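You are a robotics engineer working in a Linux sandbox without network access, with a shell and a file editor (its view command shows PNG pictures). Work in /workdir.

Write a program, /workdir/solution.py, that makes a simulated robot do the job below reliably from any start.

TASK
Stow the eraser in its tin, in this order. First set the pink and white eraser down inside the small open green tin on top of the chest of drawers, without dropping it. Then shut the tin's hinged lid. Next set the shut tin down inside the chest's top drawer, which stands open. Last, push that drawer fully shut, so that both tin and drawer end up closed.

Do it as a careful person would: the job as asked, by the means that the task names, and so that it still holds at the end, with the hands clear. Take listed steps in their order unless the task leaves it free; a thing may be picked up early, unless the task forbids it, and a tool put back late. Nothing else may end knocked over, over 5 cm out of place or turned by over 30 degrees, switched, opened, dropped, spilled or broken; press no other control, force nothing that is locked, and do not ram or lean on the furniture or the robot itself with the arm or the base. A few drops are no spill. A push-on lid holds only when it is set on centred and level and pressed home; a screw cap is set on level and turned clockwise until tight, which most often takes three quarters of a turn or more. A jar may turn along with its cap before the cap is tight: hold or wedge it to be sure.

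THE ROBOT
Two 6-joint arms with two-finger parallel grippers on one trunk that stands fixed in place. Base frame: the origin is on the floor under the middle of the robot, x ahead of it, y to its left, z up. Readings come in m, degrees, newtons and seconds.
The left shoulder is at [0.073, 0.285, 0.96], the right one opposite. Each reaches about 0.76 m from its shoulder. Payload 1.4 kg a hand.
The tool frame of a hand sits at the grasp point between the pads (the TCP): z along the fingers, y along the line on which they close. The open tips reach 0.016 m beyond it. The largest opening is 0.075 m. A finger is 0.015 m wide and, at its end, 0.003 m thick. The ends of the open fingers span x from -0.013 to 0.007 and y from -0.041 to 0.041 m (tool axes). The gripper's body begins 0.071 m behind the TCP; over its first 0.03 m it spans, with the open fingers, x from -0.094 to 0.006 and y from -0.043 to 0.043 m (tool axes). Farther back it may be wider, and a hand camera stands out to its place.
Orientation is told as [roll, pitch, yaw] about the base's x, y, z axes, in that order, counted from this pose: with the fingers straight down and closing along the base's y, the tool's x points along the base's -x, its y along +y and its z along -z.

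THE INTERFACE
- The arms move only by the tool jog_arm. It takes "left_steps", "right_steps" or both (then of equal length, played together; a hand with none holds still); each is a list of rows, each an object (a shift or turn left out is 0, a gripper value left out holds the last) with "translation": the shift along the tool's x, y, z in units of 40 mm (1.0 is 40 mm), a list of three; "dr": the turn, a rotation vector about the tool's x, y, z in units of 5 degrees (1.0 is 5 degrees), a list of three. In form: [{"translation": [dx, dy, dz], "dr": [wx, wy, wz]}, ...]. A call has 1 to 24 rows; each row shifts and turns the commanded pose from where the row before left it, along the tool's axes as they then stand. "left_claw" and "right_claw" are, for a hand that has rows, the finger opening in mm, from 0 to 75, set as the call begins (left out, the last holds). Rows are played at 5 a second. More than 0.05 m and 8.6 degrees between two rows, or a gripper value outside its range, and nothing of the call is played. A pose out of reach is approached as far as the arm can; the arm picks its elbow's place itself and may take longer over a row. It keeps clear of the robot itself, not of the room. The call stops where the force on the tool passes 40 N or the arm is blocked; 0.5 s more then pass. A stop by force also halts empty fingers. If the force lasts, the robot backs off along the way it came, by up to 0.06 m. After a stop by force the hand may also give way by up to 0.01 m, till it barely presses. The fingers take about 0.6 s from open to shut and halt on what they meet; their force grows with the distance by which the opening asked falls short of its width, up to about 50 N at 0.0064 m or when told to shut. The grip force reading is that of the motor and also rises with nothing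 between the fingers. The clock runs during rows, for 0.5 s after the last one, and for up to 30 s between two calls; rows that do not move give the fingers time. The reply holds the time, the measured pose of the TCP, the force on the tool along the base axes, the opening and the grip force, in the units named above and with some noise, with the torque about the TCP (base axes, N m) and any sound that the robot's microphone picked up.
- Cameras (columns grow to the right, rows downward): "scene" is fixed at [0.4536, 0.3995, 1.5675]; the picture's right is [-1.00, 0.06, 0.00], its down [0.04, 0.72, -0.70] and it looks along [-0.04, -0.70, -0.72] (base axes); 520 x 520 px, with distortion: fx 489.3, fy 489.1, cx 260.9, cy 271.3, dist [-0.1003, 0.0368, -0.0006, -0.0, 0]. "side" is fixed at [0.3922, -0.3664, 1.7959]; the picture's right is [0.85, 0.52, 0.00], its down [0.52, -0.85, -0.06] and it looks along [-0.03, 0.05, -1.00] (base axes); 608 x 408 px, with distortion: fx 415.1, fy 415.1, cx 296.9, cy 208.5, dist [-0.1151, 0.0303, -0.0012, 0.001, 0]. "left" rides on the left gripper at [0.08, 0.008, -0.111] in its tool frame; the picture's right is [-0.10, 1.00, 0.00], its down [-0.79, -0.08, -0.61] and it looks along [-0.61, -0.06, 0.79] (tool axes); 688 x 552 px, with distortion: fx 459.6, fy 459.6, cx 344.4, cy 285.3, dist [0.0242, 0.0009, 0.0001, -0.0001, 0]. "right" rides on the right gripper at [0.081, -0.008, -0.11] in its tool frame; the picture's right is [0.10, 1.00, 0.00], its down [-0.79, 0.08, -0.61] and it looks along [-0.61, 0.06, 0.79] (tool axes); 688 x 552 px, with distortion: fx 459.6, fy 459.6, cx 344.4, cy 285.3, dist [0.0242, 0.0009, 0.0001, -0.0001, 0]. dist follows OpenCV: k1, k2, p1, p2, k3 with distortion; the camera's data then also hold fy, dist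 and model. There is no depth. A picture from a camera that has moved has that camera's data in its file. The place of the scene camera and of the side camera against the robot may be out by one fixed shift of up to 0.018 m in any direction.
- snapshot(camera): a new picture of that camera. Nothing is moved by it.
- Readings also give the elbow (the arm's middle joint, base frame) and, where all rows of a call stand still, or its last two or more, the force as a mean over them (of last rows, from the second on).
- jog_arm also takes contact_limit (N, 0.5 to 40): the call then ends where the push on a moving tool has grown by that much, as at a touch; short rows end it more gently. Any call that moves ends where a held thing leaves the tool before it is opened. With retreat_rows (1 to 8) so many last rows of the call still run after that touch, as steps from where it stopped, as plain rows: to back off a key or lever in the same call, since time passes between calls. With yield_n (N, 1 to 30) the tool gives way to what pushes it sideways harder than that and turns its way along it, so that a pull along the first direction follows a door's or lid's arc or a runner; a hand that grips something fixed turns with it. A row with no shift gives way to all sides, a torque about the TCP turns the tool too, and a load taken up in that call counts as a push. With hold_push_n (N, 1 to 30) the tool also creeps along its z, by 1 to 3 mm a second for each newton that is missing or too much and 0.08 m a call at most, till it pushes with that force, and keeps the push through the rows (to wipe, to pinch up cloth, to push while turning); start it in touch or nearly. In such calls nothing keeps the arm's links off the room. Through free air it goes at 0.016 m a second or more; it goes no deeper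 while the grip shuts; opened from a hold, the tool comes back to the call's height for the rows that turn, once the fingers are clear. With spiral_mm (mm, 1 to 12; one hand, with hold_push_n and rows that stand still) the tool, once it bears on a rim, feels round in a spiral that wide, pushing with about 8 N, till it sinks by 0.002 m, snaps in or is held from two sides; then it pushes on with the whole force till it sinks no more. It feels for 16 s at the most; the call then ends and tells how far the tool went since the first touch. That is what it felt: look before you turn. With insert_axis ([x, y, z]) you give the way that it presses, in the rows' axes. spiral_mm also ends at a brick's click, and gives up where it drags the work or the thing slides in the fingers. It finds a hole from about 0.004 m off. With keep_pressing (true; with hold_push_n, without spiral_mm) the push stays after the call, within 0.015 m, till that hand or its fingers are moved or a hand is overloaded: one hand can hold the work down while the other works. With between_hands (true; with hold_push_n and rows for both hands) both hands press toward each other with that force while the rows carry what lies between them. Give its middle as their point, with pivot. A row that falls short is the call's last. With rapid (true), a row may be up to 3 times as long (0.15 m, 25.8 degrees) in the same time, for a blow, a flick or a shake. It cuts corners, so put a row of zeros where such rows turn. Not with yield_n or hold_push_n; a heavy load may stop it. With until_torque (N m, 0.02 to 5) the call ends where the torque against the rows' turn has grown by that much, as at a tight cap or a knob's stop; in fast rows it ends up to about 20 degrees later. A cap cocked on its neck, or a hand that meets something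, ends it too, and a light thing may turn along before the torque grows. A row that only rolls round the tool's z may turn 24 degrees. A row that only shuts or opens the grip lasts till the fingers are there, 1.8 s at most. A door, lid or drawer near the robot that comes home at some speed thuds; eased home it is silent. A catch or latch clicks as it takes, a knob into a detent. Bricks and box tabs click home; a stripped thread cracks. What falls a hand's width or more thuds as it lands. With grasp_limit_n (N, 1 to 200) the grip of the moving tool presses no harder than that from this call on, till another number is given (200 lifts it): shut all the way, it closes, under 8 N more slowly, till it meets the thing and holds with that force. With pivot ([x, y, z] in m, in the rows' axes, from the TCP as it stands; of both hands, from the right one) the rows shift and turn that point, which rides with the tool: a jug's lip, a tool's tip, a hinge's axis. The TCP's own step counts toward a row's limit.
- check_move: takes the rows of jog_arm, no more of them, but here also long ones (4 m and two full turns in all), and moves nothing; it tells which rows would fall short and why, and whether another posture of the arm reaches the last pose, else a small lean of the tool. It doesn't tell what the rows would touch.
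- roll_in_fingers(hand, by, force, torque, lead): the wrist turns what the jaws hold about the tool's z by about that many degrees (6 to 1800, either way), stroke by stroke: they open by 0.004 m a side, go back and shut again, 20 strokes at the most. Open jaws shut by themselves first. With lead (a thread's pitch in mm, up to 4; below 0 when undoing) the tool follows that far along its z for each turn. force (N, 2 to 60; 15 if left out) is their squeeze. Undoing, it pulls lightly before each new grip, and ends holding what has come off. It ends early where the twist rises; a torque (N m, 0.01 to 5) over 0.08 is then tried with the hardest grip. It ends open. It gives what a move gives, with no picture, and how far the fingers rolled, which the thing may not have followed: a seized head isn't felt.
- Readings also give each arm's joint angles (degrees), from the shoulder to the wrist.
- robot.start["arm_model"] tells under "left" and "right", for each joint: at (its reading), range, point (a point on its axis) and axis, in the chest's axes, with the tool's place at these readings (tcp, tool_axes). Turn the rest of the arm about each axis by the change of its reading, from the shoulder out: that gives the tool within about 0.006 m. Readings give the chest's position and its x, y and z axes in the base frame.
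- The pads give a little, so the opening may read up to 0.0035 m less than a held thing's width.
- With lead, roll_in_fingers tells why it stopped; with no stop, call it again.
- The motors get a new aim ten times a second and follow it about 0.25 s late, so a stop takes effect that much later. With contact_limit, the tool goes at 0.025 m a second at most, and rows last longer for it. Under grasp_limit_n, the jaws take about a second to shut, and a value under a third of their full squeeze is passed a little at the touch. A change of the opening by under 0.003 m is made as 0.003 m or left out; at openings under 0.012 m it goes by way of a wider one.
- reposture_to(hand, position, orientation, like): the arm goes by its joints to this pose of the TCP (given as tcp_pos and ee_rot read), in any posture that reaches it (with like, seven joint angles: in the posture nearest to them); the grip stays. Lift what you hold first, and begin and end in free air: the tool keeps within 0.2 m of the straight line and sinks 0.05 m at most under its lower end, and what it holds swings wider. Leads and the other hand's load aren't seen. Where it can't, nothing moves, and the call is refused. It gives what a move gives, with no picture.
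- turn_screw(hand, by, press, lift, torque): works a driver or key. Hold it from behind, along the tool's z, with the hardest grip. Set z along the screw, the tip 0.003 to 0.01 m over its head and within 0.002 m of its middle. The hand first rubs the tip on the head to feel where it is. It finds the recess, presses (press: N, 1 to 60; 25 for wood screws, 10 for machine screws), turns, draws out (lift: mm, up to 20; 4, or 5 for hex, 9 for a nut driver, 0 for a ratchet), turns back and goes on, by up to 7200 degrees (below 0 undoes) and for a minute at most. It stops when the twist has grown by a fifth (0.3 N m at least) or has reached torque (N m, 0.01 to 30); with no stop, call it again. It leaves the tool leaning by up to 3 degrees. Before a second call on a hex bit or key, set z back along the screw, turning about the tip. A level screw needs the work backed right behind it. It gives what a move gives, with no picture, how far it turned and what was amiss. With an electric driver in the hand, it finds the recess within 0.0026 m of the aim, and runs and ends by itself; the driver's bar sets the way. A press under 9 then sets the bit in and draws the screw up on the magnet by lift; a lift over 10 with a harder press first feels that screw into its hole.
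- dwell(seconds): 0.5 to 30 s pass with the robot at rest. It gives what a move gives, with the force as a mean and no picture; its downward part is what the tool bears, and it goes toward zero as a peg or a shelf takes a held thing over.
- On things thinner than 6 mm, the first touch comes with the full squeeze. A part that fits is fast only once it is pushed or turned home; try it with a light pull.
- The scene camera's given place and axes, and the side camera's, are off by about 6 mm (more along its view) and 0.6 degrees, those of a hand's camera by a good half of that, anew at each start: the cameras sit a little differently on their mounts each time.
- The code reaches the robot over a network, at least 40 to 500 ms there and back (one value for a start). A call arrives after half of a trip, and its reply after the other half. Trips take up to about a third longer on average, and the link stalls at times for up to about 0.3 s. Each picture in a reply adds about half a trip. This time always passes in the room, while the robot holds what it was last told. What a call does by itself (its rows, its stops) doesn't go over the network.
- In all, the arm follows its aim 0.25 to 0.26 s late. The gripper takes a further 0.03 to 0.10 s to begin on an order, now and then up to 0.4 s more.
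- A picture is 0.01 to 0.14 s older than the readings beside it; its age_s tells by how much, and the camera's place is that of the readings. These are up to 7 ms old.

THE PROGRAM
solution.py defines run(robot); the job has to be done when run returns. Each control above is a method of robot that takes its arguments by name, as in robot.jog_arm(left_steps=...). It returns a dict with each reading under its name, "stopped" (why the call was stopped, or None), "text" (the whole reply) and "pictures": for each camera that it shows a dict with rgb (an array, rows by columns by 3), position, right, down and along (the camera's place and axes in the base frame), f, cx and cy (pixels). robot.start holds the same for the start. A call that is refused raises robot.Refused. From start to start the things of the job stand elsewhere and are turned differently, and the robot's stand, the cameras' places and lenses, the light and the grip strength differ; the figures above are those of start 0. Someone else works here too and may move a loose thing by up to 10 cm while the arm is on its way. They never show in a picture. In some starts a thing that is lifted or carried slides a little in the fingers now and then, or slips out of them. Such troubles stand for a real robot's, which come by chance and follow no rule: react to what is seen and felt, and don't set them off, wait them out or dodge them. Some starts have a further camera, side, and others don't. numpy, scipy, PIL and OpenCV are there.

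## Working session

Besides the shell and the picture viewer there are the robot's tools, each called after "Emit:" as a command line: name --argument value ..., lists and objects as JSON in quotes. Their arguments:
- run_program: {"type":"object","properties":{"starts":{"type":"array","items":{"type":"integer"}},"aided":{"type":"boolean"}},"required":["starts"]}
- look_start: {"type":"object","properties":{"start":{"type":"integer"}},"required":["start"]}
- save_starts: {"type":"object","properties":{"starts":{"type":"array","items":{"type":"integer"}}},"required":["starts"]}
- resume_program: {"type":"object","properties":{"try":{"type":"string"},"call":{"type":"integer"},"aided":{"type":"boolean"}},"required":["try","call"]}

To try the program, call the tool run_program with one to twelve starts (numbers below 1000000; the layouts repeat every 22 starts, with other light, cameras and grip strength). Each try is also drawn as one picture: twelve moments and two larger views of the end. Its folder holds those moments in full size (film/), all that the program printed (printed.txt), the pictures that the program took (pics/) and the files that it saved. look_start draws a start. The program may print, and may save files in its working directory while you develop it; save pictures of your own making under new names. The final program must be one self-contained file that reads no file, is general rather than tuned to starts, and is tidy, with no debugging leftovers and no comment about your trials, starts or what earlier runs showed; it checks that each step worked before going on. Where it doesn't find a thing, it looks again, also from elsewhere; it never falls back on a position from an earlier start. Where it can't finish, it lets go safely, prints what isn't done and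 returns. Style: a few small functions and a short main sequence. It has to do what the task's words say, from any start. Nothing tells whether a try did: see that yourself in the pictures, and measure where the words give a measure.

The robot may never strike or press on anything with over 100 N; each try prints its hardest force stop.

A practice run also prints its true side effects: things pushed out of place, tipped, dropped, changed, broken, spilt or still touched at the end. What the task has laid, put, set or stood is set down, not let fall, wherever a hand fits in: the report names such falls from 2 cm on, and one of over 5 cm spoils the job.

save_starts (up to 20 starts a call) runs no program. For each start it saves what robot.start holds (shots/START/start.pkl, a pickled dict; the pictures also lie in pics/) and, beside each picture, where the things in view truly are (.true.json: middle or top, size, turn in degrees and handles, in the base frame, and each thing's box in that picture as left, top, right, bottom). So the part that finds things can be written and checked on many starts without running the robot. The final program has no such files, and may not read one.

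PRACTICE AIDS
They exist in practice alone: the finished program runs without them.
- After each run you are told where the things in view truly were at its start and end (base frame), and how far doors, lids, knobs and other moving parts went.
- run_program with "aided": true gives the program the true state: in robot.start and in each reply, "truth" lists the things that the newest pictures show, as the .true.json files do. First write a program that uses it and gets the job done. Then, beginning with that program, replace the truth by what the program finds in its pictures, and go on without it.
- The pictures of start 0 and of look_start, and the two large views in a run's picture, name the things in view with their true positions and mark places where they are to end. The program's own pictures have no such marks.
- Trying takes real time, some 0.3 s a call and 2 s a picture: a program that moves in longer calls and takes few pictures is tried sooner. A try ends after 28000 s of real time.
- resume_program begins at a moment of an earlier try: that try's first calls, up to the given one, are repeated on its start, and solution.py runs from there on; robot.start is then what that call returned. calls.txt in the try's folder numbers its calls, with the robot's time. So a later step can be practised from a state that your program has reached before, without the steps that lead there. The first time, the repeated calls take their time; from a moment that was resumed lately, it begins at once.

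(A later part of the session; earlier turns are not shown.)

```bash
cd /workdir; cat src/a_geom.py src/d_scene.py
```

```text
"""Stow the eraser in its tin, shut the lid, set the tin in the drawer and push the drawer shut.

Lengths are in metres and angles in degrees; a pose is a 4 x 4 matrix.
"""
import itertools
import math

import cv2
import numpy as np
from scipy.fft import irfft2, rfft2
from scipy.spatial.transform import Rotation


# ---------------------------------------------------------------- geometry

def pose(x=0.0, y=0.0, z=0.0, roll=0.0, pitch=0.0, yaw=0.0):
    """A shift, and turns about the fixed x, y and z axes in that order."""
    a, b, c = math.radians(roll), math.radians(pitch), math.radians(yaw)
    sa, ca, sb, cb, sc, cc = math.sin(a), math.cos(a), math.sin(b), math.cos(b), math.sin(c), math.cos(c)
    return np.array([[cb * cc, sa * sb * cc - ca * sc, ca * sb * cc + sa * sc, x],
                     [cb * sc, sa * sb * sc + ca * cc, ca * sb * sc - sa * cc, y],
                     [-sb, sa * cb, ca * cb, z],
                     [0.0, 0.0, 0.0, 1.0]])


def unpose(frame):
    return np.r_[frame[:3, 3], Rotation.from_matrix(frame[:3, :3]).as_euler("xyz", degrees=True)]


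def carry(frame, points):
    return np.asarray(points) @ frame[:3, :3].T + frame[:3, 3]


def step_between(a, b):
    """Shift and rotation vector that lead from pose a to pose b, in a's axes."""
    step = inv(a) @ b
    return step[:3, 3], np.degrees(cv2.Rodrigues(step[:3, :3].copy())[0].ravel())


def up(frame, height):
    return pose(z=height) @ frame


def ramp(value, zero, one):
    return np.clip((value - zero) / (one - zero), 0, 1)


def wrap(angle, period=360):
    return (angle + period / 2) % period - period / 2


inv = np.linalg.inv
DOWN = pose(pitch=180)


class Box:
    """A box with rounded upright corners and, if asked, a rounded foot and brim."""

    def __init__(self, xs, ys, zs, corner=0.0, foot=0.0, brim=0.0):
        self.centre = np.mean([xs, ys, zs], axis=1)
        self.half = np.ptp([xs, ys, zs], axis=1) / 2
        self.corner = corner
        around = np.radians(np.linspace(0, 90, 4) + np.c_[0:360:90]).ravel()
        quarter = np.repeat([[1, 1], [-1, 1], [-1, -1], [1, -1]], 4, axis=0)
        rings = []
        for side, radius in ((-1, foot), (1, brim)):
            for tilt in np.radians([0, 45, 90]):
                out = (corner - radius * (1 - np.sin(tilt))) * np.c_[np.cos(around), np.sin(around)]
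                height = side * (self.half[2] - radius * (1 - np.cos(tilt)))
                rings.append(np.c_[quarter * (self.half[:2] - corner) + out, np.full(16, height)])
        self.points = self.centre + np.unique(np.vstack(rings).round(6), axis=0)

    def distance(self, points):
        """Distance of the points from the surface, below zero inside."""
        x, y, z = (np.abs(points - self.centre) - self.half + [self.corner, self.corner, 0]).T
        flat = np.hypot(x.clip(0), y.clip(0)) + np.maximum(x, y).clip(max=0) - self.corner
        return np.hypot(flat.clip(0), z.clip(0)) + np.maximum(flat, z).clip(max=0)


# ---------------------------------------------------------------- shapes of the things

CHEST_HEIGHT = 0.80
# The chest's frame sits in the middle of its top's front edge, x pointing into the chest.
CHEST_TOP = Box((0, 0.448), (-0.4, 0.4), (-0.019, 0))
DRAWER_FRONT = Box((0.013, 0.030), (-0.39, 0.39), (-0.19, -0.0244))
DRAWER_FLOOR = -0.147
DRAWER_WALLS = [Box((0.030, 0.042), (-0.356, 0.356), (-0.19, -0.055)),
                Box((0.030, 0.4), (-0.356, -0.3435), (-0.19, -0.055)),
                Box((0.030, 0.4), (0.3435, 0.356), (-0.19, -0.055))]
TIN = Box((-0.0369, 0.0369), (-0.0245, 0.0245), (0, 0.026), 0.0076, foot=0.004)
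TIN_FLOOR = 0.002
HINGE = pose(0, 0.025, 0.026)
LID = Box((-0.0372, 0.0372), (-0.0499, -0.0001), (0.0005, 0.0083), 0.0035, 0.003, 0.003)
LID_OPEN = 105
ERASER = Box((-0.0275, 0.0275), (-0.012, 0.012), (0, 0.012))
PINK_PART = Box((-0.008, 0.0279), (-0.0121, 0.0121), (0, 0.0126))
SHAPES = {"tin": [TIN], "eraser": [PINK_PART],
          "mug": [Box((-0.04, 0.04), (-0.04, 0.04), (0, 0.095), 0.04), Box((0.04, 0.072), (-0.006, 0.006), (0.02, 0.08))],
          "stapler": [Box((-0.07, 0.07), (-0.015, 0.015), (0.035, 0.053), 0.008)],
          "bowl": [Box((-0.078, 0.078), (-0.078, 0.078), (0, 0.061), 0.078, foot=0.03)]}
# Faces that do not show the thing's colour, each with the way it looks.
BLANKS = {"eraser": (PINK_PART.points[PINK_PART.points[:, 0] < 0], (-1, 0, 0)),
          "mug": (Box((-0.035, 0.035), (-0.035, 0.035), (0.095, 0.095), 0.035).points, (0, 0, 1))}
TRACKED = ("tin", "eraser")


def parts(name, state):
    """The boxes of a thing, each with its pose. A state is a pose's six numbers and the lid's angle or rubber's squash."""
    frame = pose(*state[:6])
    if name == "tin":
        return [(frame, TIN), (frame @ HINGE @ pose(roll=-state[6]), LID)]
    return [(frame @ np.diag([1, 1 - state[6], 1, 1]), box) for box in SHAPES[name]]


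def bulk(name, state):
    """Like parts, but with the whole eraser instead of its pink part."""
    return [(pose(*state[:6]), ERASER)] if name == "eraser" else parts(name, state)


def corners(name, state):
    return np.vstack([carry(frame, box.points) for frame, box in bulk(name, state)])


# ---------------------------------------------------------------- shape of the arm

SHOULDER = {"left": pose(0.06, 0.3, 0.96), "right": pose(0.06, -0.3, 0.96)}
UPPER_ARM, FOREARM, WRIST, TOOL = 0.264, (-0.06, 0.245), 0.074, pose(0.044, 0, 0.1663)
JOINT_RANGE = np.array([[-140, -88, 25, -88, -88, -118], [140, 118, 175, 88, 88, 118]])
FINGER_TIP = 0.0154
# Sections of a finger in the tool frame: z, back and front x, thickness.
FINGER = [(FINGER_TIP, -0.006, 0.0051, 0.0028), (-0.008, -0.029, 0.005, 0.0071),
          (-0.030, -0.060, 0.0065, 0.018), (-0.045, -0.098, 0.0065, 0.025), (-0.07, -0.098, 0.0065, 0.025)]


def links(hand, q):
    """Poses of the shoulder, elbow, forearm's end, wrist and tool."""
    shoulder = SHOULDER[hand] @ pose(yaw=q[0]) @ pose(0.02, pitch=q[1])
    elbow = shoulder @ pose(z=UPPER_ARM, pitch=q[2])
    forearm = elbow @ pose(FOREARM[0], 0, FOREARM[1], pitch=q[3])
    wrist = forearm @ pose(z=WRIST, roll=q[4])
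    return shoulder, elbow, forearm, wrist, wrist @ pose(yaw=q[5]) @ TOOL


def joints_for(hand, tool):
    """Joint angles that give this pose of the tool, or None if it is too far away."""
    wrist = inv(SHOULDER[hand]) @ tool @ inv(TOOL)
    swing = math.degrees(math.atan2(wrist[1, 3], wrist[0, 3]))
    m = pose(yaw=-swing) @ wrist
    lean = math.atan2(m[0, 2], m[2, 2])
    x, z = m[0, 3] - 0.02 - WRIST * math.sin(lean), m[2, 3] - WRIST * math.cos(lean)
    forearm = math.hypot(*FOREARM)
    bend = (x * x + z * z - UPPER_ARM ** 2 - forearm ** 2) / (2 * UPPER_ARM * forearm)
    if abs(bend) >= 1:
        return None
    bend = math.acos(bend)
    lift = math.atan2(x, z) - math.atan2(forearm * math.sin(bend), UPPER_ARM + forearm * math.cos(bend))
    bend -= math.atan2(*FOREARM)
    angles = [lift, bend, lean - lift - bend, -math.asin(np.clip(m[1, 2], -1, 1)), math.atan2(m[1, 0], m[1, 1])]
    return np.r_[swing, np.degrees(angles[:2]), wrap(np.degrees(angles[2:]))]


def finger_corners(side, width, sections):
    return np.array([[x, side * (width / 2 + y), z] for z, back, front, thickness in sections
                     for x in (back, front) for y in (0, thickness)])


def fingertips(width):
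    return np.vstack([finger_corners(side, width, FINGER[:2]) for side in (-1, 1)])



# ---------------------------------------------------------------- what is known about the scene

# One row of seven numbers each: errors of the joint readings, of the hand camera's mount, of the single view and of
# the fixed cameras; then the chest in the base frame, and the things in the chest's frame or in the hand that holds them.
ROWS = ["joints", "mount", "view", "scene", "side", "chest", "tin", "eraser", "mug", "stapler", "bowl"]
ROW = {name: index for index, name in enumerate(ROWS)}
# How far a row may change when a thing is nudged, is moved, slides in the fingers, or has its lid turned.
NUDGED, MOVED = [0.007, 0.007, 0, 0, 0, 8], [0.1, 0.1, 0, 0, 0, 90]
SLID, TURNED = [0.01, 0, 0.01, 0, 15, 0], [0, 0, 0, 0, 0, 0, 40]
# How well a thing has to match to be believed in a new place.
LEAST_SCORE = {"tin": 0.69, "eraser": 0.76, "mug": 0.55, "stapler": 0.55, "bowl": 0.55}


def spread(name, sigmas):
    """A covariance with these standard deviations in one row."""
    table = np.zeros((len(ROWS), 7))
    table[ROW[name], :len(sigmas)] = sigmas
    return np.diag(table.ravel() ** 2)


def place_points(frames, part, points):
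    return np.einsum("nij,nj->ni", np.array(frames)[part, :3], np.c_[points, np.ones(len(points))])


def distance_moved(name, before, after):
    return np.linalg.norm(corners(name, before) - corners(name, after), axis=1).max()


class Scene:
    """A Kalman filter that fits the things, and the arm's and cameras' errors, to the edges in each picture."""

    def __init__(self):
        self.mean = np.zeros((len(ROWS), 7))
        self.cov = (spread("joints", [3] * 6) + spread("mount", [0.003, 0.003, 0.005] + [0.3] * 3)
                    + spread("scene", [0.015] * 3 + [0.6] * 3) + spread("side", [0.015] * 3 + [0.6] * 3))
        self.known, self.seen, self.steady, self.shut_away = set(), set(), set(), set()
        self.held = self.arm = None

    def __getitem__(self, name):
        return self.mean[ROW[name]]

    def frame(self, name):
        return pose(*self[name][:6])

    def tool(self):
        return inv(self.frame("chest")) @ links(self.arm.hand, self.arm.q + self["joints"][:6])[-1]

    def reset(self, name, state, sigmas):
        """Start a row's estimate afresh."""
        row = slice(7 * ROW[name], 7 * ROW[name] + 7)
        self.cov[row] = self.cov[:, row] = 0
        self.cov += spread(name, sigmas)
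        self.mean[ROW[name]] = state
        self.known.add(name)

    def take(self, name):
        """The thing rides with the hand from now on; the fingers have centred it."""
        x, _, z, roll, pitch, yaw = unpose(inv(self.tool() @ DOWN) @ self.frame(name))
        last, doubt = (0.03, 0.02) if name == "eraser" else (self[name][6], 0)
        self.reset(name, [x, 0, z, roll, pitch, yaw, last],
                   [0.0015, 0.001, 0.0015, 1.5 + abs(roll) / 2, 2, 1.5 + abs(wrap(yaw, 90)) / 2, doubt])
        self.held = name

    def leave(self, floor):
        """The held thing lies on a floor below the hand from now on."""
        name, self.held = self.held, None
        x, y, _, _, _, yaw = unpose(self.tool() @ DOWN @ self.frame(name))
        last, doubt = (0, 0) if name == "eraser" else (self[name][6], 2)
        self.reset(name, [x, y, floor, 0, 0, yaw, last], [0.004, 0.004, 0.001, 0, 0, 5, doubt])

    def poses(self, picture, mean):
        """True pose of the picture's camera, and of the tool if it carries that camera, in the chest's frame."""
        base, view = inv(pose(*mean[ROW["chest"], :6])), pose(*mean[ROW["view"], :6])
        if picture.camera in ROW:
            return base @ picture.frame @ pose(*mean[ROW[picture.camera], :6]) @ view, None
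        true, read = (links(self.arm.hand, self.arm.q + k * mean[ROW["joints"], :6])[-1] for k in (1, 0))
        tool = base @ true @ inv(read) @ picture.frame @ inv(self.arm.mount) @ view
        return tool @ self.arm.mount @ pose(*mean[ROW["mount"], :6]), tool

    def frames(self, picture, mean, names):
        """For each name, the poses of its parts in the camera's frame."""
        camera, tool = self.poses(picture, mean)
        eye, frames = inv(camera), {}
        for name in names:
            if name == "finger":
                frames[name] = [eye @ tool] * 2
            elif name == "chest":
                frames[name] = [eye, eye @ pose(-mean[ROW[name], 6])]
            else:
                parent = eye @ tool @ DOWN if name == self.held else eye
                frames[name] = [parent @ frame for frame, _ in parts(name, mean[ROW[name]])]
        return frames

    def hide_hand(self, picture):
        """Mark what the fingers and the held thing cover. Returns the masks for these two themselves."""
        camera, tool = self.poses(picture, self.mean)
        eye, hidden = inv(camera) @ tool, np.zeros(picture.clear.shape, np.uint8)
        grow = np.ones((11, 11) if "finger" in self.known else (41, 41))
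        for side, i in itertools.product((-1, 1), range(3)):
            paint(hidden, picture.pixels(carry(eye, finger_corners(side, self.arm.width, FINGER[i:i + 2]))), 1)
        hidden[410:] = hidden[:12, 290:400] = 1
        masks = {"finger": np.ones_like(picture.clear), self.held: np.float32(1 - cv2.dilate(hidden, grow))}
        if self.held:
            for frame, box in bulk(self.held, self[self.held]):
                paint(hidden, picture.pixels(carry(eye @ DOWN @ frame, box.points)), 1)
        picture.clear[:] = 1 - cv2.dilate(hidden, grow)
        return masks

    def spot(self, picture, name):
        """The state in which a thing shows, where it was or at another patch of its colour; None if it does not show."""
        camera, _ = self.poses(picture, self.mean)
        last, known = self[name], name in self.known
        best, found = LEAST_SCORE[name], None
        self.scores[name] = 0
        if known and carry(inv(camera), last[:3])[2] > 0.05:
            score, state = match_outline(picture, camera, name, [last + [0, 0, 0, 0, 0, yaw, 0] for yaw in (0, -6, 6)], 0.45)
            if score > 0.58 and distance_moved(name, last, state) < 0.015:
                best, found = max(best, score + 0.08), state
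                self.scores[name] = score
        if best < 0.95 and (name in TRACKED or picture.camera in ROW):
            for place in likely_places(picture, camera, name):
                if not known or math.dist(place[:2], last[:2]) < 0.2:
                    score, state = match_any_turn(picture, camera, name, place)
                    if score > best:
                        best, found = score, state
                        self.scores[name] = -score
        if found is None:
            return None
        if name == "eraser":
            found = right_way_round(picture, camera, found, 0.7 * known * math.cos(math.radians(found[5] - last[5])))
        period = 180 if name == "tin" and found[6] < 8 else 360
        return np.r_[found[:5], last[5] + wrap(found[5] - last[5], period), found[6]]

    def first_guess(self, picture, trusted):
        """Spot the things: (their names, estimate with them where they show, what may have changed since last time)."""
        starts, doubts = {}, []
        self.scores = {}
        for name in sorted(SHAPES.keys() - self.shut_away - {self.held}):
            state = self.spot(picture, name)
            if state is None:
                continue
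            if name not in TRACKED:
                self.reset(name, state, [])
                continue
            starts[name] = state
            if name not in self.known or abs(state[2] - self[name][2]) > 0.05:
                self.reset(name, state, MOVED + [10 * (name == "tin")])
            elif name not in trusted:
                doubts.append(spread(name, NUDGED if distance_moved(name, self[name], state) < 0.015 else MOVED))
            if abs(state[6] - self[name][6]) > 7:
                doubts.append(spread(name, TURNED))
        guess = np.array([starts.get(name, self[name]) for name in ROWS])
        if self.held and picture.camera not in ROW:
            return [*starts, self.held], guess, doubts + [spread(self.held, SLID)]
        return list(starts), guess, doubts

    def edge_points(self, picture, name, frames):
        """Points on the edges that a thing should show: (part, point in that part's frame, inward way in the picture)."""
        if name == "chest":
            edges = chest_edges(np.zeros(6), inv(frames[0])[:3, 3], 60 if picture.camera in ROW else 120)
            part = np.concatenate([[rides] * len(points) for rides, points, _ in edges])
            points = np.vstack([points for _, points, _ in edges])
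            ways = np.vstack([[way] * len(points) for _, points, way in edges])
            pixels, along, across = (picture.pixels(place_points(frames, part, points + 0.001 * step))
                                     for step in (0, np.cross(ways, [0, 0, 1]), ways))
            inward = (along - pixels)[:, ::-1] * [1, -1]
            inward *= np.sign(np.sum(inward * (across - pixels), axis=1))[:, None]
            return part, points, inward / (np.linalg.norm(inward, axis=1)[:, None] + 1e-9)
        solids = ([finger_corners(side, self.arm.width, FINGER[:2]) for side in (-1, 1)] if name == "finger"
                  else [box.points for _, box in parts(name, self[name])])
        part, points, inward = outline(picture, list(zip(frames, solids)))
        keep = points[:, 2] > (-0.006 if name == "finger" else -1)
        if name == "eraser":
            # Towards the white end, only the pink part's top edge shows.
            seam = points[:, 0] < PINK_PART.points[:, 0].min() + 1e-5
            keep = ~seam | (np.abs(points[:, 1]) < PINK_PART.half[1] - 1e-5)
            points[seam, 2] = PINK_PART.points[:, 2].max()
        return part[keep], points[keep], inward[keep]

    def marks(self, picture, name, frames, clear, reach):
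        """Pair points on a thing's edges with the edges in the picture: (part, point, way across, pixel found)."""
        part, points, inward = self.edge_points(picture, name, frames)
        local = place_points(frames, part, points)
        pixels = picture.pixels(local)
        keep = (local[:, 2] > 0.05) & np.all((pixels > 0) & (pixels < picture.size), axis=1)
        if keep.any():
            pixels[keep], keep[keep.copy()] = snap_to_edges(picture, name, clear, pixels[keep], inward[keep], reach)
        return part[keep], points[keep], inward[keep], pixels[keep]

    def measure(self, picture, mean, names, masks, reach):
        """Misfit of the edges at this estimate, its slope against the estimate, and whose edge each is."""
        frames = self.frames(picture, mean, names)
        wide = {"finger": 3, self.held: 3, "chest": 3} if reach > 4 else {}
        marks = {name: self.marks(picture, name, frames[name], masks.get(name, picture.clear), reach * wide.get(name, 1))
                 for name in names}

        def misfit(estimate):
            frames = self.frames(picture, estimate, names)
            return np.concatenate([np.sum((picture.pixels(place_points(frames[name], part, points)) - found) * inward, axis=1)
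                                   for name, (part, points, inward, found) in marks.items()])

        error = misfit(mean)
        slope = np.zeros((len(error), mean.size))
        for index in np.flatnonzero(np.diag(self.cov)):
            nudged = mean.copy()
            nudged.flat[index] += 1e-5
            slope[:, index] = (misfit(nudged) - error) / 1e-5
        self.debug = marks
        return error, slope, np.repeat(names, [len(mark[0]) for mark in marks.values()])

    def solve(self, doubts, guess, error, slope):
        """The Kalman step with these doubts added to the prior: (cost, mean, covariance)."""
        cov = self.cov + sum(doubts)
        surprise = -error - slope @ (self.mean - guess).ravel()
        basis, slope = np.linalg.qr(slope)
        surprise = basis.T @ surprise
        total = inv(slope @ cov @ slope.T + np.eye(len(slope)))
        gain = cov @ slope.T @ total
        keep = np.eye(len(cov)) - gain @ slope
        cost = surprise @ total @ surprise + 15 * len(doubts)
        return cost, self.mean + (gain @ surprise).reshape(guess.shape), keep @ cov @ keep.T + gain @ gain.T

    def update(self, picture, trusted=frozenset()):
        """Take in a picture. Afterwards `seen` holds what it showed and `steady` what of that had not moved."""
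        on_hand = picture.camera not in ROW
        self.reset("view", 0, [0.0012] * 3 + [0.25] * 3)
        self.cov += spread("joints", [0.1 * on_hand] * 6)
        masks = self.hide_hand(picture) if on_hand else {}
        things, guess, doubts = self.first_guess(picture, trusted)
        names = things + ["finger"] * (on_hand and "finger" not in self.known)
        self.seen = self.steady = set()
        for reach, scale in ((12, 4), (10, 3), (8, 2), (4, 1), (3, 0.7)):
            error, slope, owner = self.measure(picture, guess, names + ["chest"] * (reach < 12 or not things), masks, reach)
            if len(error) < 10:
                return
            counts = np.sum(owner == owner[:, None], axis=1)
            weight = 1 / ((1 + (owner == "chest")) * np.sqrt(1 + counts / 40))
            left = error * (reach <= 4)
            for _ in range(3):
                robust = weight / np.sqrt(1 + (left / scale) ** 2)
                rows = error * robust, slope * robust[:, None]
                left = error + slope @ (self.solve(doubts, guess, *rows)[1] - guess).ravel()
            choices = itertools.chain(*(itertools.combinations(doubts, n) for n in range(len(doubts) + 1)))
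            cost, guess, cov = min((self.solve(choice, guess, *rows) for choice in choices), key=lambda fit: fit[0])
        fits = {name: np.sum((owner == name) & (np.abs(left) < 1.2)) for name in set(owner)}
        self.fit = {name: (int(np.sum(owner == name)), int(fits[name])) for name in fits}
        self.costs = int(cost)
        self.seen = {name for name in fits if fits[name] > (10 if on_hand else 5)}
        self.steady = self.seen - {name for name in things if distance_moved(name, self[name], guess[ROW[name]]) > 0.005}
        self.mean, self.cov = guess, cov
        if fits.get("finger", 0) > 50:
            self.known.add("finger")
```

```bash
cd /workdir; cat src/b_vision.py src/c_match.py; cat dev/hook.py dev/mk.sh
```

```text
# ---------------------------------------------------------------- pictures

class Picture:
    """A camera picture with its lens, its stated pose and a map of each thing's colour."""

    def __init__(self, camera, data):
        self.camera = camera
        self.frame = np.vstack([np.c_[data["right"], data["down"], data["along"], data["position"]], [0, 0, 0, 1]])
        self.focal = np.array([data["f"], data.get("fy", data["f"])])
        self.middle = np.array([data["cx"], data["cy"]])
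        self.dist = np.array(data.get("dist", np.zeros(5)), float)
        self.rgb = cv2.GaussianBlur(data["rgb"].astype(np.float32), (0, 0), 0.8)
        self.size = np.array(self.rgb.shape[1::-1])
        self.clear = np.ones(self.rgb.shape[:2], np.float32)
        self.colour = colour_maps(cv2.GaussianBlur(self.rgb, (0, 0), 0.8))

    def pixels(self, points):
        """Pixels of points given in the camera's frame."""
        x, y = (points[:, :2] / points[:, 2:].clip(0.01)).clip(-2, 2).T
        k1, k2, p1, p2 = self.dist[:4]
        r = x * x + y * y
        gain = 1 + r * (k1 + r * k2)
        return self.middle + self.focal * np.stack([x * gain + 2 * p1 * x * y + p2 * (r + 2 * x * x),
                                                    y * gain + 2 * p2 * x * y + p1 * (r + 2 * y * y)], axis=1)

    def point_at(self, camera, pixel, height):
        """Where the ray of a pixel comes down to a height, seen from this pose of the camera."""
        flat = cv2.undistortPoints(np.reshape((pixel - self.middle) / self.focal, (1, 1, 2)), np.eye(3), self.dist)
        ray = camera[:3, :3] @ np.r_[flat.ravel(), 1]
        return camera[:3, 3] + ray * (height - camera[2, 3]) / min(ray[2], -0.05)


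def colour_maps(rgb):
    """How well each pixel fits each thing, judged against the wood: the commonest bright colour that is not pink."""
    red, green, blue = np.moveaxis(rgb + 4, -1, 0)
    b, light = np.log(blue / green), rgb.mean(axis=-1)
    a = np.log(red / green) + 0.22 * b
    bright = light >= np.percentile(light, 55)
    counts, a_bins, b_bins = np.histogram2d(a[bright], b[bright], (35, 45), [(-0.2, 0.15), (-0.5, -0.05)],
                                            weights=np.exp(-10 * a[bright]))
    i, j = np.unravel_index(cv2.GaussianBlur(counts, (0, 0), 1.5).argmax(), counts.shape)
    a, b = a - float(a_bins[i] + 0.005), b - float(b_bins[j] + 0.005)
    lime, crimson = ramp(1.1 * a - b, -0.06, 0.02), ramp(a, 0.35, 0.55)
    return {"tin": ramp(-a, 0.1, 0.26) * lime,
            "mug": ramp(-a, 0.15, 0.35) * ramp(-b, 0.05, 0.2) * (1 - 0.55 * lime),
            "bowl": ramp(-a, 0.1, 0.2) * ramp(b, 0, 0.1),
            "stapler": crimson,
            "eraser": ramp(a, 0.05, 0.13) * ramp(b, -0.3, -0.2) * (1 - crimson),
            "finger": -np.log(light + 5),
            "chest": np.log(((red + green) / 2 - blue).clip(0) + 0.1 * light + 4)}


def sample(image, pixels, outside=None):
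    x, y = np.moveaxis(np.atleast_2d(pixels).astype(np.float32), -1, 0)
    border = cv2.BORDER_REPLICATE if outside is None else cv2.BORDER_CONSTANT
    return cv2.remap(image, np.atleast_2d(x).copy(), np.atleast_2d(y).copy(), cv2.INTER_LINEAR, None, border, outside or 0)


def paint(image, pixels, value):
    cv2.fillConvexPoly(image, cv2.convexHull(np.int32(pixels * 8)), value, cv2.LINE_8, 3)


def chest_edges(state, eye, count=60):
    """Edges of the chest seen from a point: (how far each rides with the drawer, points, way to the wood)."""
    x, y, _ = carry(inv(pose(*state[:6])), eye)
    depth, width, thickness = 2 * CHEST_TOP.half
    outer, inner, top = DRAWER_FRONT.points[:, 0].min(), DRAWER_FRONT.points[:, 0].max(), DRAWER_FRONT.points[:, 2].max()
    across = np.outer(np.linspace(-0.48, 0.48, count), [0, width, 0])
    along = np.outer(np.linspace(0.03, 0.97, count // 2), [depth, 0, 0])
    return [(0, across - [0, 0, thickness * (x < 0)], (1, 0, 0)),
            (0, across[::3] + [depth, 0, 0], (-1, 0, 0)),
            (0, along - [0, width / 2, thickness * (y < -width / 2)], (0, 1, 0)),
            (0, along[::2] + [0, width / 2, -thickness * (y > width / 2)], (0, -1, 0)),
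            (1, across + [inner, 0, top], (-1, 0, 0)),
            (1, across[::2] + [outer, 0, top], (1, 0, 0))]


def find_chest(picture, camera, cell=0.005):
    """Search all poses and drawer openings for the one whose edges show best: (score, state)."""
    size, rim = 400, 125
    corner = np.array([0.45, 0.0]) - cell * size / 2
    grid = corner + cell * np.mgrid[:size, :size].reshape(2, -1).T
    slopes, best = {}, (0, None)

    def slope(z):
        if z not in slopes:
            pixels = picture.pixels(carry(inv(camera), np.c_[grid, np.full(len(grid), CHEST_HEIGHT + z)]))
            wood = sample(picture.colour["chest"], pixels.reshape(size, size, 2))
            seen = sample(picture.clear, pixels.reshape(size, size, 2), 0)
            slopes[z] = np.array(np.gradient(cv2.GaussianBlur(wood, (0, 0), 0.8))) * seen
        return slopes[z]

    for yaw in np.arange(-75, 75, 1.0):
        turn = pose(yaw=yaw)
        votes = np.zeros((2, size - 2 * rim + 60, size - 2 * rim + 60), np.float32)
        for rides, points, way in chest_edges([0.45, 0, CHEST_HEIGHT, 0, 0, yaw], camera[:3, 3]):
            dx, dy = slope(points[0, 2])
            wx, wy, _ = map(float, carry(turn, way))
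            edge = np.tanh(15 * (wx * dx + wy * dy - np.abs(wy * dx - wx * dy)).clip(0))
            for i, j in np.rint(carry(turn, points - [0.17 * rides, 0, 0])[:, :2] / cell).astype(int) + rim - 30:
                votes[rides] += edge[i:i + votes.shape[1], j:j + votes.shape[1]] if min(i, j) >= 0 and max(i, j) <= 2 * rim - 60 else 0
        for extra in range(-14, 21):
            i, j = 30 - np.rint(extra * turn[:2, 0]).astype(int)
            total = votes[0, 30:-30, 30:-30] + votes[1, i:i + size - 2 * rim, j:j + size - 2 * rim]
            if total.max() > best[0]:
                place = corner + cell * (rim + np.array(np.unravel_index(total.argmax(), total.shape)))
                best = total.max(), np.r_[place, CHEST_HEIGHT, 0, 0, yaw, 0.17 + extra * cell]
    return best


def likely_places(picture, camera, name):
    """Places on the chest's top or in its drawer where a patch of about the thing's colour and size shows."""
    box, mask = SHAPES[name][0], np.uint8(picture.colour[name] * picture.clear > 0.5)
    _, _, stats, middles = cv2.connectedComponentsWithStats(cv2.morphologyEx(mask, cv2.MORPH_CLOSE, np.ones((5, 5))))
    for (pixel, area), floor in itertools.product(zip(middles[1:], stats[1:, 4]), (0, DRAWER_FLOOR)):
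        x, y, _ = picture.point_at(camera, pixel, box.centre[2])
        point = picture.point_at(camera, pixel, floor + box.centre[2])
        size = area * (np.linalg.norm(point - camera[:3, 3]) / picture.focal[0]) ** 2 / np.prod(2 * box.half[:2])
        in_sight = x < 0.02 and -0.15 < point[0] < 0.15 and name in TRACKED if floor else -0.03 < x < 0.48
        if in_sight and abs(y) < 0.43 and area > 20 and 0.1 < size < 4:
            yield np.r_[point[:2], floor]


def match_outline(picture, camera, name, states, least_seen):
    """Slide each state's silhouette over the colour map, near where it falls: (score, best state moved there)."""
    eye = inv(camera)
    points = np.vstack([carry(frame, box.points) for frame, box in parts(name, states[0])])
    middle = np.r_[states[0][:2], points[:, 2].mean()]
    pixel = picture.pixels(carry(eye, [middle]))[0]
    zoom = 26 * np.linalg.norm(middle - camera[:3, 3]) / picture.focal[0] / np.linalg.norm(points - middle, axis=1).max()
    window = pixel + (np.dstack(np.mgrid[:112, :112][::-1]) - 56) / zoom
    clear = sample(picture.clear, window, 0)
    spectra = rfft2([(2 * sample(picture.colour[name], window) - 1) * clear, clear])
    best = (0, states[0])
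    for state in states:
        inside = np.zeros((72, 72), np.float32)
        for frame, box in parts(name, state):
            paint(inside, (picture.pixels(carry(eye @ frame, box.points)) - pixel) * zoom + 36, 1)
        if name in BLANKS:
            face, way = BLANKS[name]
            frame = eye @ pose(*state[:6])
            if frame[:3, :3] @ way @ carry(frame, face[0]) < 0:
                paint(inside, (picture.pixels(carry(frame, face)) - pixel) * zoom + 36, 0)
        ring = cv2.dilate(inside, np.ones((11, 11))) - inside
        if name == "tin":
            inside -= 0.8 * cv2.erode(inside, np.ones((11, 11)))
        template = (inside / max(inside.sum(), 1) - ring / max(ring.sum(), 1)) / 2
        match, seen = irfft2(spectra * rfft2([template, np.abs(template)], clear.shape).conj())[:, :41, :41]
        _, score, _, shift = cv2.minMaxLoc(match / seen.clip(least_seen))
        if score > best[0]:
            best = score, np.r_[picture.point_at(camera, pixel + (np.array(shift) - 20) / zoom, middle[2])[:2], state[2:]]
    return best


def match_any_turn(picture, camera, name, place):
    """The thing's best match near a place, at first in coarse steps of its turn and its lid, then in fine ones."""
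    coarse, fine = ((LID_OPEN, 50, 0), range(0, LID_OPEN + 1, 15)) if name == "tin" else ((0,), (0,))
    states = [np.r_[place, 0, 0, yaw, lid] for yaw in range(0, 360, 12) for lid in coarse]
    score, state = match_outline(picture, camera, name, states, 0.9)
    if score < 0.4:
        return score, state
    states = [np.r_[state[:5], state[5] + yaw, lid] for yaw in (0, -4, 4, -8, 8, 180, 176, 184) for lid in fine]
    return match_outline(picture, camera, name, states, 0.9)


def whiteness(picture, frame):
    """How much the end of an eraser in this pose looks white rather than like bare wood; nan if it is hidden."""
    spots = picture.pixels(carry(frame, [[x, y, 0.012] for x in (-0.023, -0.018, -0.013) for y in (-0.006, 0, 0.006)]))
    if sample(picture.clear, spots, 0).mean() < 0.6:
        return math.nan
    _, points, inward = outline(picture, [(frame, ERASER.points)])
    end = points[:, 0] < -0.012
    rim = picture.pixels(carry(frame, points[end]))
    inside, outside, top = (np.log(sample(picture.rgb, pixels)[0] + 4) for pixels in (rim + 2 * inward[end], rim - 2 * inward[end], spots))
    return 10 * np.median(top[:, 2] - top[:, 1]) + math.log(np.abs(inside - outside).mean() + 0.01) / 2


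def right_way_round(picture, camera, state, leaning):
    """The eraser's state, turned round about its pink part if the other end is by more than this leaning the white one."""
    other = np.r_[unpose(pose(*state[:6]) @ pose(2 * PINK_PART.centre[0], yaw=180)), 0]
    this, that = (whiteness(picture, inv(camera) @ pose(*option[:6])) for option in (state, other))
    return state if np.nan_to_num(this - that) + leaning >= 0 else other


def outline(picture, solids):
    """Points along the silhouette of convex solids: (solid's index, point in its frame, inward way in the picture)."""
    hulls, found = [], []
    for frame, points in solids:
        pixels = picture.pixels(carry(frame, points)).astype(np.float32)
        order = cv2.convexHull(pixels, returnPoints=False).ravel()
        order = np.r_[order, order[0]]
        hulls.append((pixels[order], points[order]))
    for index, (pixels, points) in enumerate(hulls):
        steps = np.diff(pixels, axis=0)
        run = np.r_[0, np.cumsum(np.linalg.norm(steps, axis=1))]
        for at in np.arange(1, run[-1], max(3, run[-1] / 100)):
            i = np.searchsorted(run, at) - 1
            share = (at - run[i]) / (run[i + 1] - run[i])
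            pixel = tuple(map(float, pixels[i] + share * steps[i]))
            if all(cv2.pointPolygonTest(other, pixel, True) < -4 for other, _ in hulls if other is not pixels):
                found.append((index, *(points[i] + share * (points[i + 1] - points[i])),
                              *(steps[i, ::-1] * [-1, 1] / (run[i + 1] - run[i]))))
    found = np.reshape(found, (-1, 6))
    return found[:, 0].astype(int), found[:, 1:4], found[:, 4:]


def snap_to_edges(picture, name, clear, pixels, inward, reach):
    """Find the edge near each pixel, after the common shift that suits all best: (edge pixels, which were found)."""
    offsets = np.arange(-reach - 7, reach + 8)
    line = pixels[:, None] + offsets[:, None] * inward[:, None]
    sideways = inward[:, None, ::-1] * [1.5, -1.5]
    rgb, colour = (sum(sample(image, line + k * sideways) for k in (-1, 0, 1)) / 3
                   for image in (picture.rgb, picture.colour[name]))
    slope = np.linalg.norm(rgb[:, 4:-2] - rgb[:, 2:-4], axis=-1)
    strength = np.sqrt(slope * ramp(colour[:, 6:] - colour[:, :-6], 0.1, 0.6))
    clear = sample(clear, line, 0)
    strength *= np.minimum(clear[:, 6:], clear[:, :-6])
    offsets, rows = offsets[3:-3], np.arange(len(pixels))
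    shifts = np.mgrid[-reach:reach + 1, -reach:reach + 1].reshape(2, -1).T
    shifts = shifts[np.linalg.norm(shifts, axis=1) <= reach]
    blurred = cv2.GaussianBlur(strength, (0, 1), 1 + reach / 8)
    votes = blurred[rows, np.rint(shifts @ inward.T).astype(int) + reach + 4].sum(axis=1)
    expected = inward @ shifts[np.argmax(votes * (1 - 0.2 * np.sum(shifts ** 2, axis=1) / reach ** 2))]
    peaks = (slope[:, 1:-1] >= slope[:, :-2]) & (slope[:, 1:-1] >= slope[:, 2:])
    weight = strength[:, 1:-1] * peaks * np.exp(-((offsets[1:-1] - expected[:, None]) / (3 + reach / 3)) ** 2)
    at = weight.argmax(axis=1) + 1
    before, peak, after = (slope[rows, at + k] for k in (-1, 0, 1))
    offset = offsets[at] + np.clip((after - before) / np.maximum(4 * peak - 2 * before - 2 * after, 1e-6), -0.5, 0.5)
    return pixels + offset[:, None] * inward, weight.max(axis=1) > 1.5


# ======== DEV HOOKS
import pickle as _pk, time as _t, traceback as _tb, sys as _sys
np.set_printoptions(precision=1, suppress=True, linewidth=220)
_F = open('log.txt', 'w'); _N = [0]; _J = [None]; _REC = []; _TR = {}; _CASES = []
_pi = Picture.__init__
def _pinit(self, c, d): _pi(self, c, d); self._data = d
Picture.__init__ = _pinit
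def _log(*a): print(*a, file=_F, flush=True)
def _where(): return '>'.join(f.name for f in _tb.extract_stack()[:-2] if f.filename == _tb.extract_stack()[-1].filename and not f.name.startswith('_') and f.name not in ('run', '<module>', 'see_through', 'move', 'travel', 'approach', 'slide'))
def _draw(S, p, z=1):
    im = np.clip(p.rgb[..., ::-1] * 1.4 * (0.7 + 0.3 * p.clear[..., None]), 0, 255).astype(np.uint8)
    names = [n for n in SHAPES if n in S.known and not (n == S.held and p.camera in ROW)]; F = S.frames(p, S.mean, names)
    for n in names:
        for f, (_, b) in zip(F[n], parts(n, S[n])):
            L = carry(f, b.points)
            if L[:, 2].min() > .03: cv2.polylines(im, [cv2.convexHull(np.int32(p.pixels(L) * 8))], True, (255, 255, 0) if n in TRACKED else (255, 0, 255), 1, cv2.LINE_AA, 3)
    for n, (part, pts, inw, found) in getattr(S, 'debug', {}).items():
        for b in found: cv2.circle(im, tuple(np.int32(b * 8)), 8, (0, 0, 255), -1, cv2.LINE_AA, 3)
    return im
def _fmt(v): return '[%.1f %.1f %.1f|%.1f %.1f %.1f|%.1f]' % (*(v[:3] * 1e3), *v[3:])
def _state(S):
    import copy; A = S.arm
    return copy.deepcopy(dict(mean=S.mean, cov=S.cov, known=S.known, shut_away=S.shut_away, held=S.held, arm=A and dict(hand=A.hand, q=A.q, width=A.width, mount=A.mount)))
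_upd = Scene.update
def _update(self, p, *a, **k):
    self.debug = {}; self.fit = {}; self.costs = []; t = _t.time(); st = _state(self); r = _upd(self, p, *a, **k); _N[0] += 1
    _CASES.append(dict(n=_N[0], cam=p.camera, data=p._data, truth=_TR.get(id(p._data)), trusted=a[0] if a else set(), state=st, after=self.mean.copy()))
    cv2.imwrite('o%02d.jpg' % _N[0], _draw(self, p))
    _log('PIC', _N[0], p.camera, _where(), '%.1fs' % (_t.time() - t), 'seen', ''.join(sorted(x[0] for x in self.seen)), 'steady', ''.join(sorted(x[0] for x in self.steady)), self.costs, ' '.join(f'{n[0]}{v[1]}/{v[0]}' for n, v in self.fit.items()), ' '.join(f'{n[0]}{v:.2f}' for n, v in self.scores.items()))
    _log('     tin', _fmt(self['tin']), 'er', _fmt(self['eraser']), 'open %.4f' % self['chest'][6], 'dq', self['joints'][:6], 'mt', self['mount'][:3] * 1e3, 'vw', self['view'][:3] * 1e3)
    return r
Scene.update = _update
_fol = Arm.follow
def _follow(self, w, *a, **k):
    r = _fol(self, w, *a, **k); S = _J[0].scene
    if len(w) and S.arm is self:
        C = inv(S.frame('chest')); e = (C @ self.tool)[:3, 3] - (C @ links(self.hand, w[-1])[-1])[:3, 3]; T = S.tool()
        _log('MOV', _where(), 't%.0f' % self.clock, 'STOP' if r else 'ok', 'at', T[:3, 3] * 1e3, unpose(T @ DOWN)[3:], 'err', e * 1e3, 'F', C[:3, :3] @ self.force, 'w %.1f' % (self.width * 1e3), 'q', self.q.round(), 'b', self.bias)
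    return r
Arm.follow = _follow
_rd = Arm.read
def _read(self, r):
    _rd(self, r); self.clock = r['clock']
    if r.get('stopped'): _log('   STOPPED', r['stopped'])
    for l in r.get('text', '').split('\n'):
        if any(k in l.lower() for k in ('sound', 'heard', 'click', 'thud', 'short')): _log('   TEXT', l[:200])
Arm.read = _read
_gr = Arm.grip
def _grip(self, *a, **k):
    c = self.claw; r = _gr(self, *a, **k)
    if c != self.claw: _log('GRIP', _where(), '%.1f' % self.claw, 'w %.1f' % (self.width * 1e3))
    return r
Arm.grip = _grip
_ji = Job.__init__
def _jinit(self, robot): _J[0] = self; _ji(self, robot)
Job.__init__ = _jinit
class _Robot:
    def __init__(s, r): s._r = r; s.start = r.start; s.Refused = r.Refused; _REC.append(('start', {}, r.start))
    def __getattr__(s, n):
        def f(**k):
            r = getattr(s._r, n)(**k); _REC.append((n, k, r)); S = _J[0].scene
            if n == 'snapshot': _TR[id(r['pictures'][k['camera']])] = r.get('truth')
            if n == 'snapshot' and 'truth' in r and 'chest' in S.known:
                tr = r['truth']; tr = tr.get('things', tr) if isinstance(tr, dict) else tr
                _log('  TRUE', *[f"{t['name']}: {t.get('centre')} yaw {t.get('yaw')} tilt {t.get('tilt')};" if 'now' not in t else f"{t['name']}: {t['now']};" for t in tr if 'top' not in t and 'towel' not in t['name']])
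            return r
        return f
_run = run
def run(robot):
    try: _run(_Robot(robot))
    except Exception: _log(_tb.format_exc()); print(_tb.format_exc()[-600:])
    finally: _pk.dump(_CASES, open('cases.pkl', 'wb'))
#!/bin/bash
cd /workdir; cat src/[a-z]_*.py > dev/sol.py; cat dev/sol.py dev/hook.py > solution.py; python -m py_compile solution.py
```

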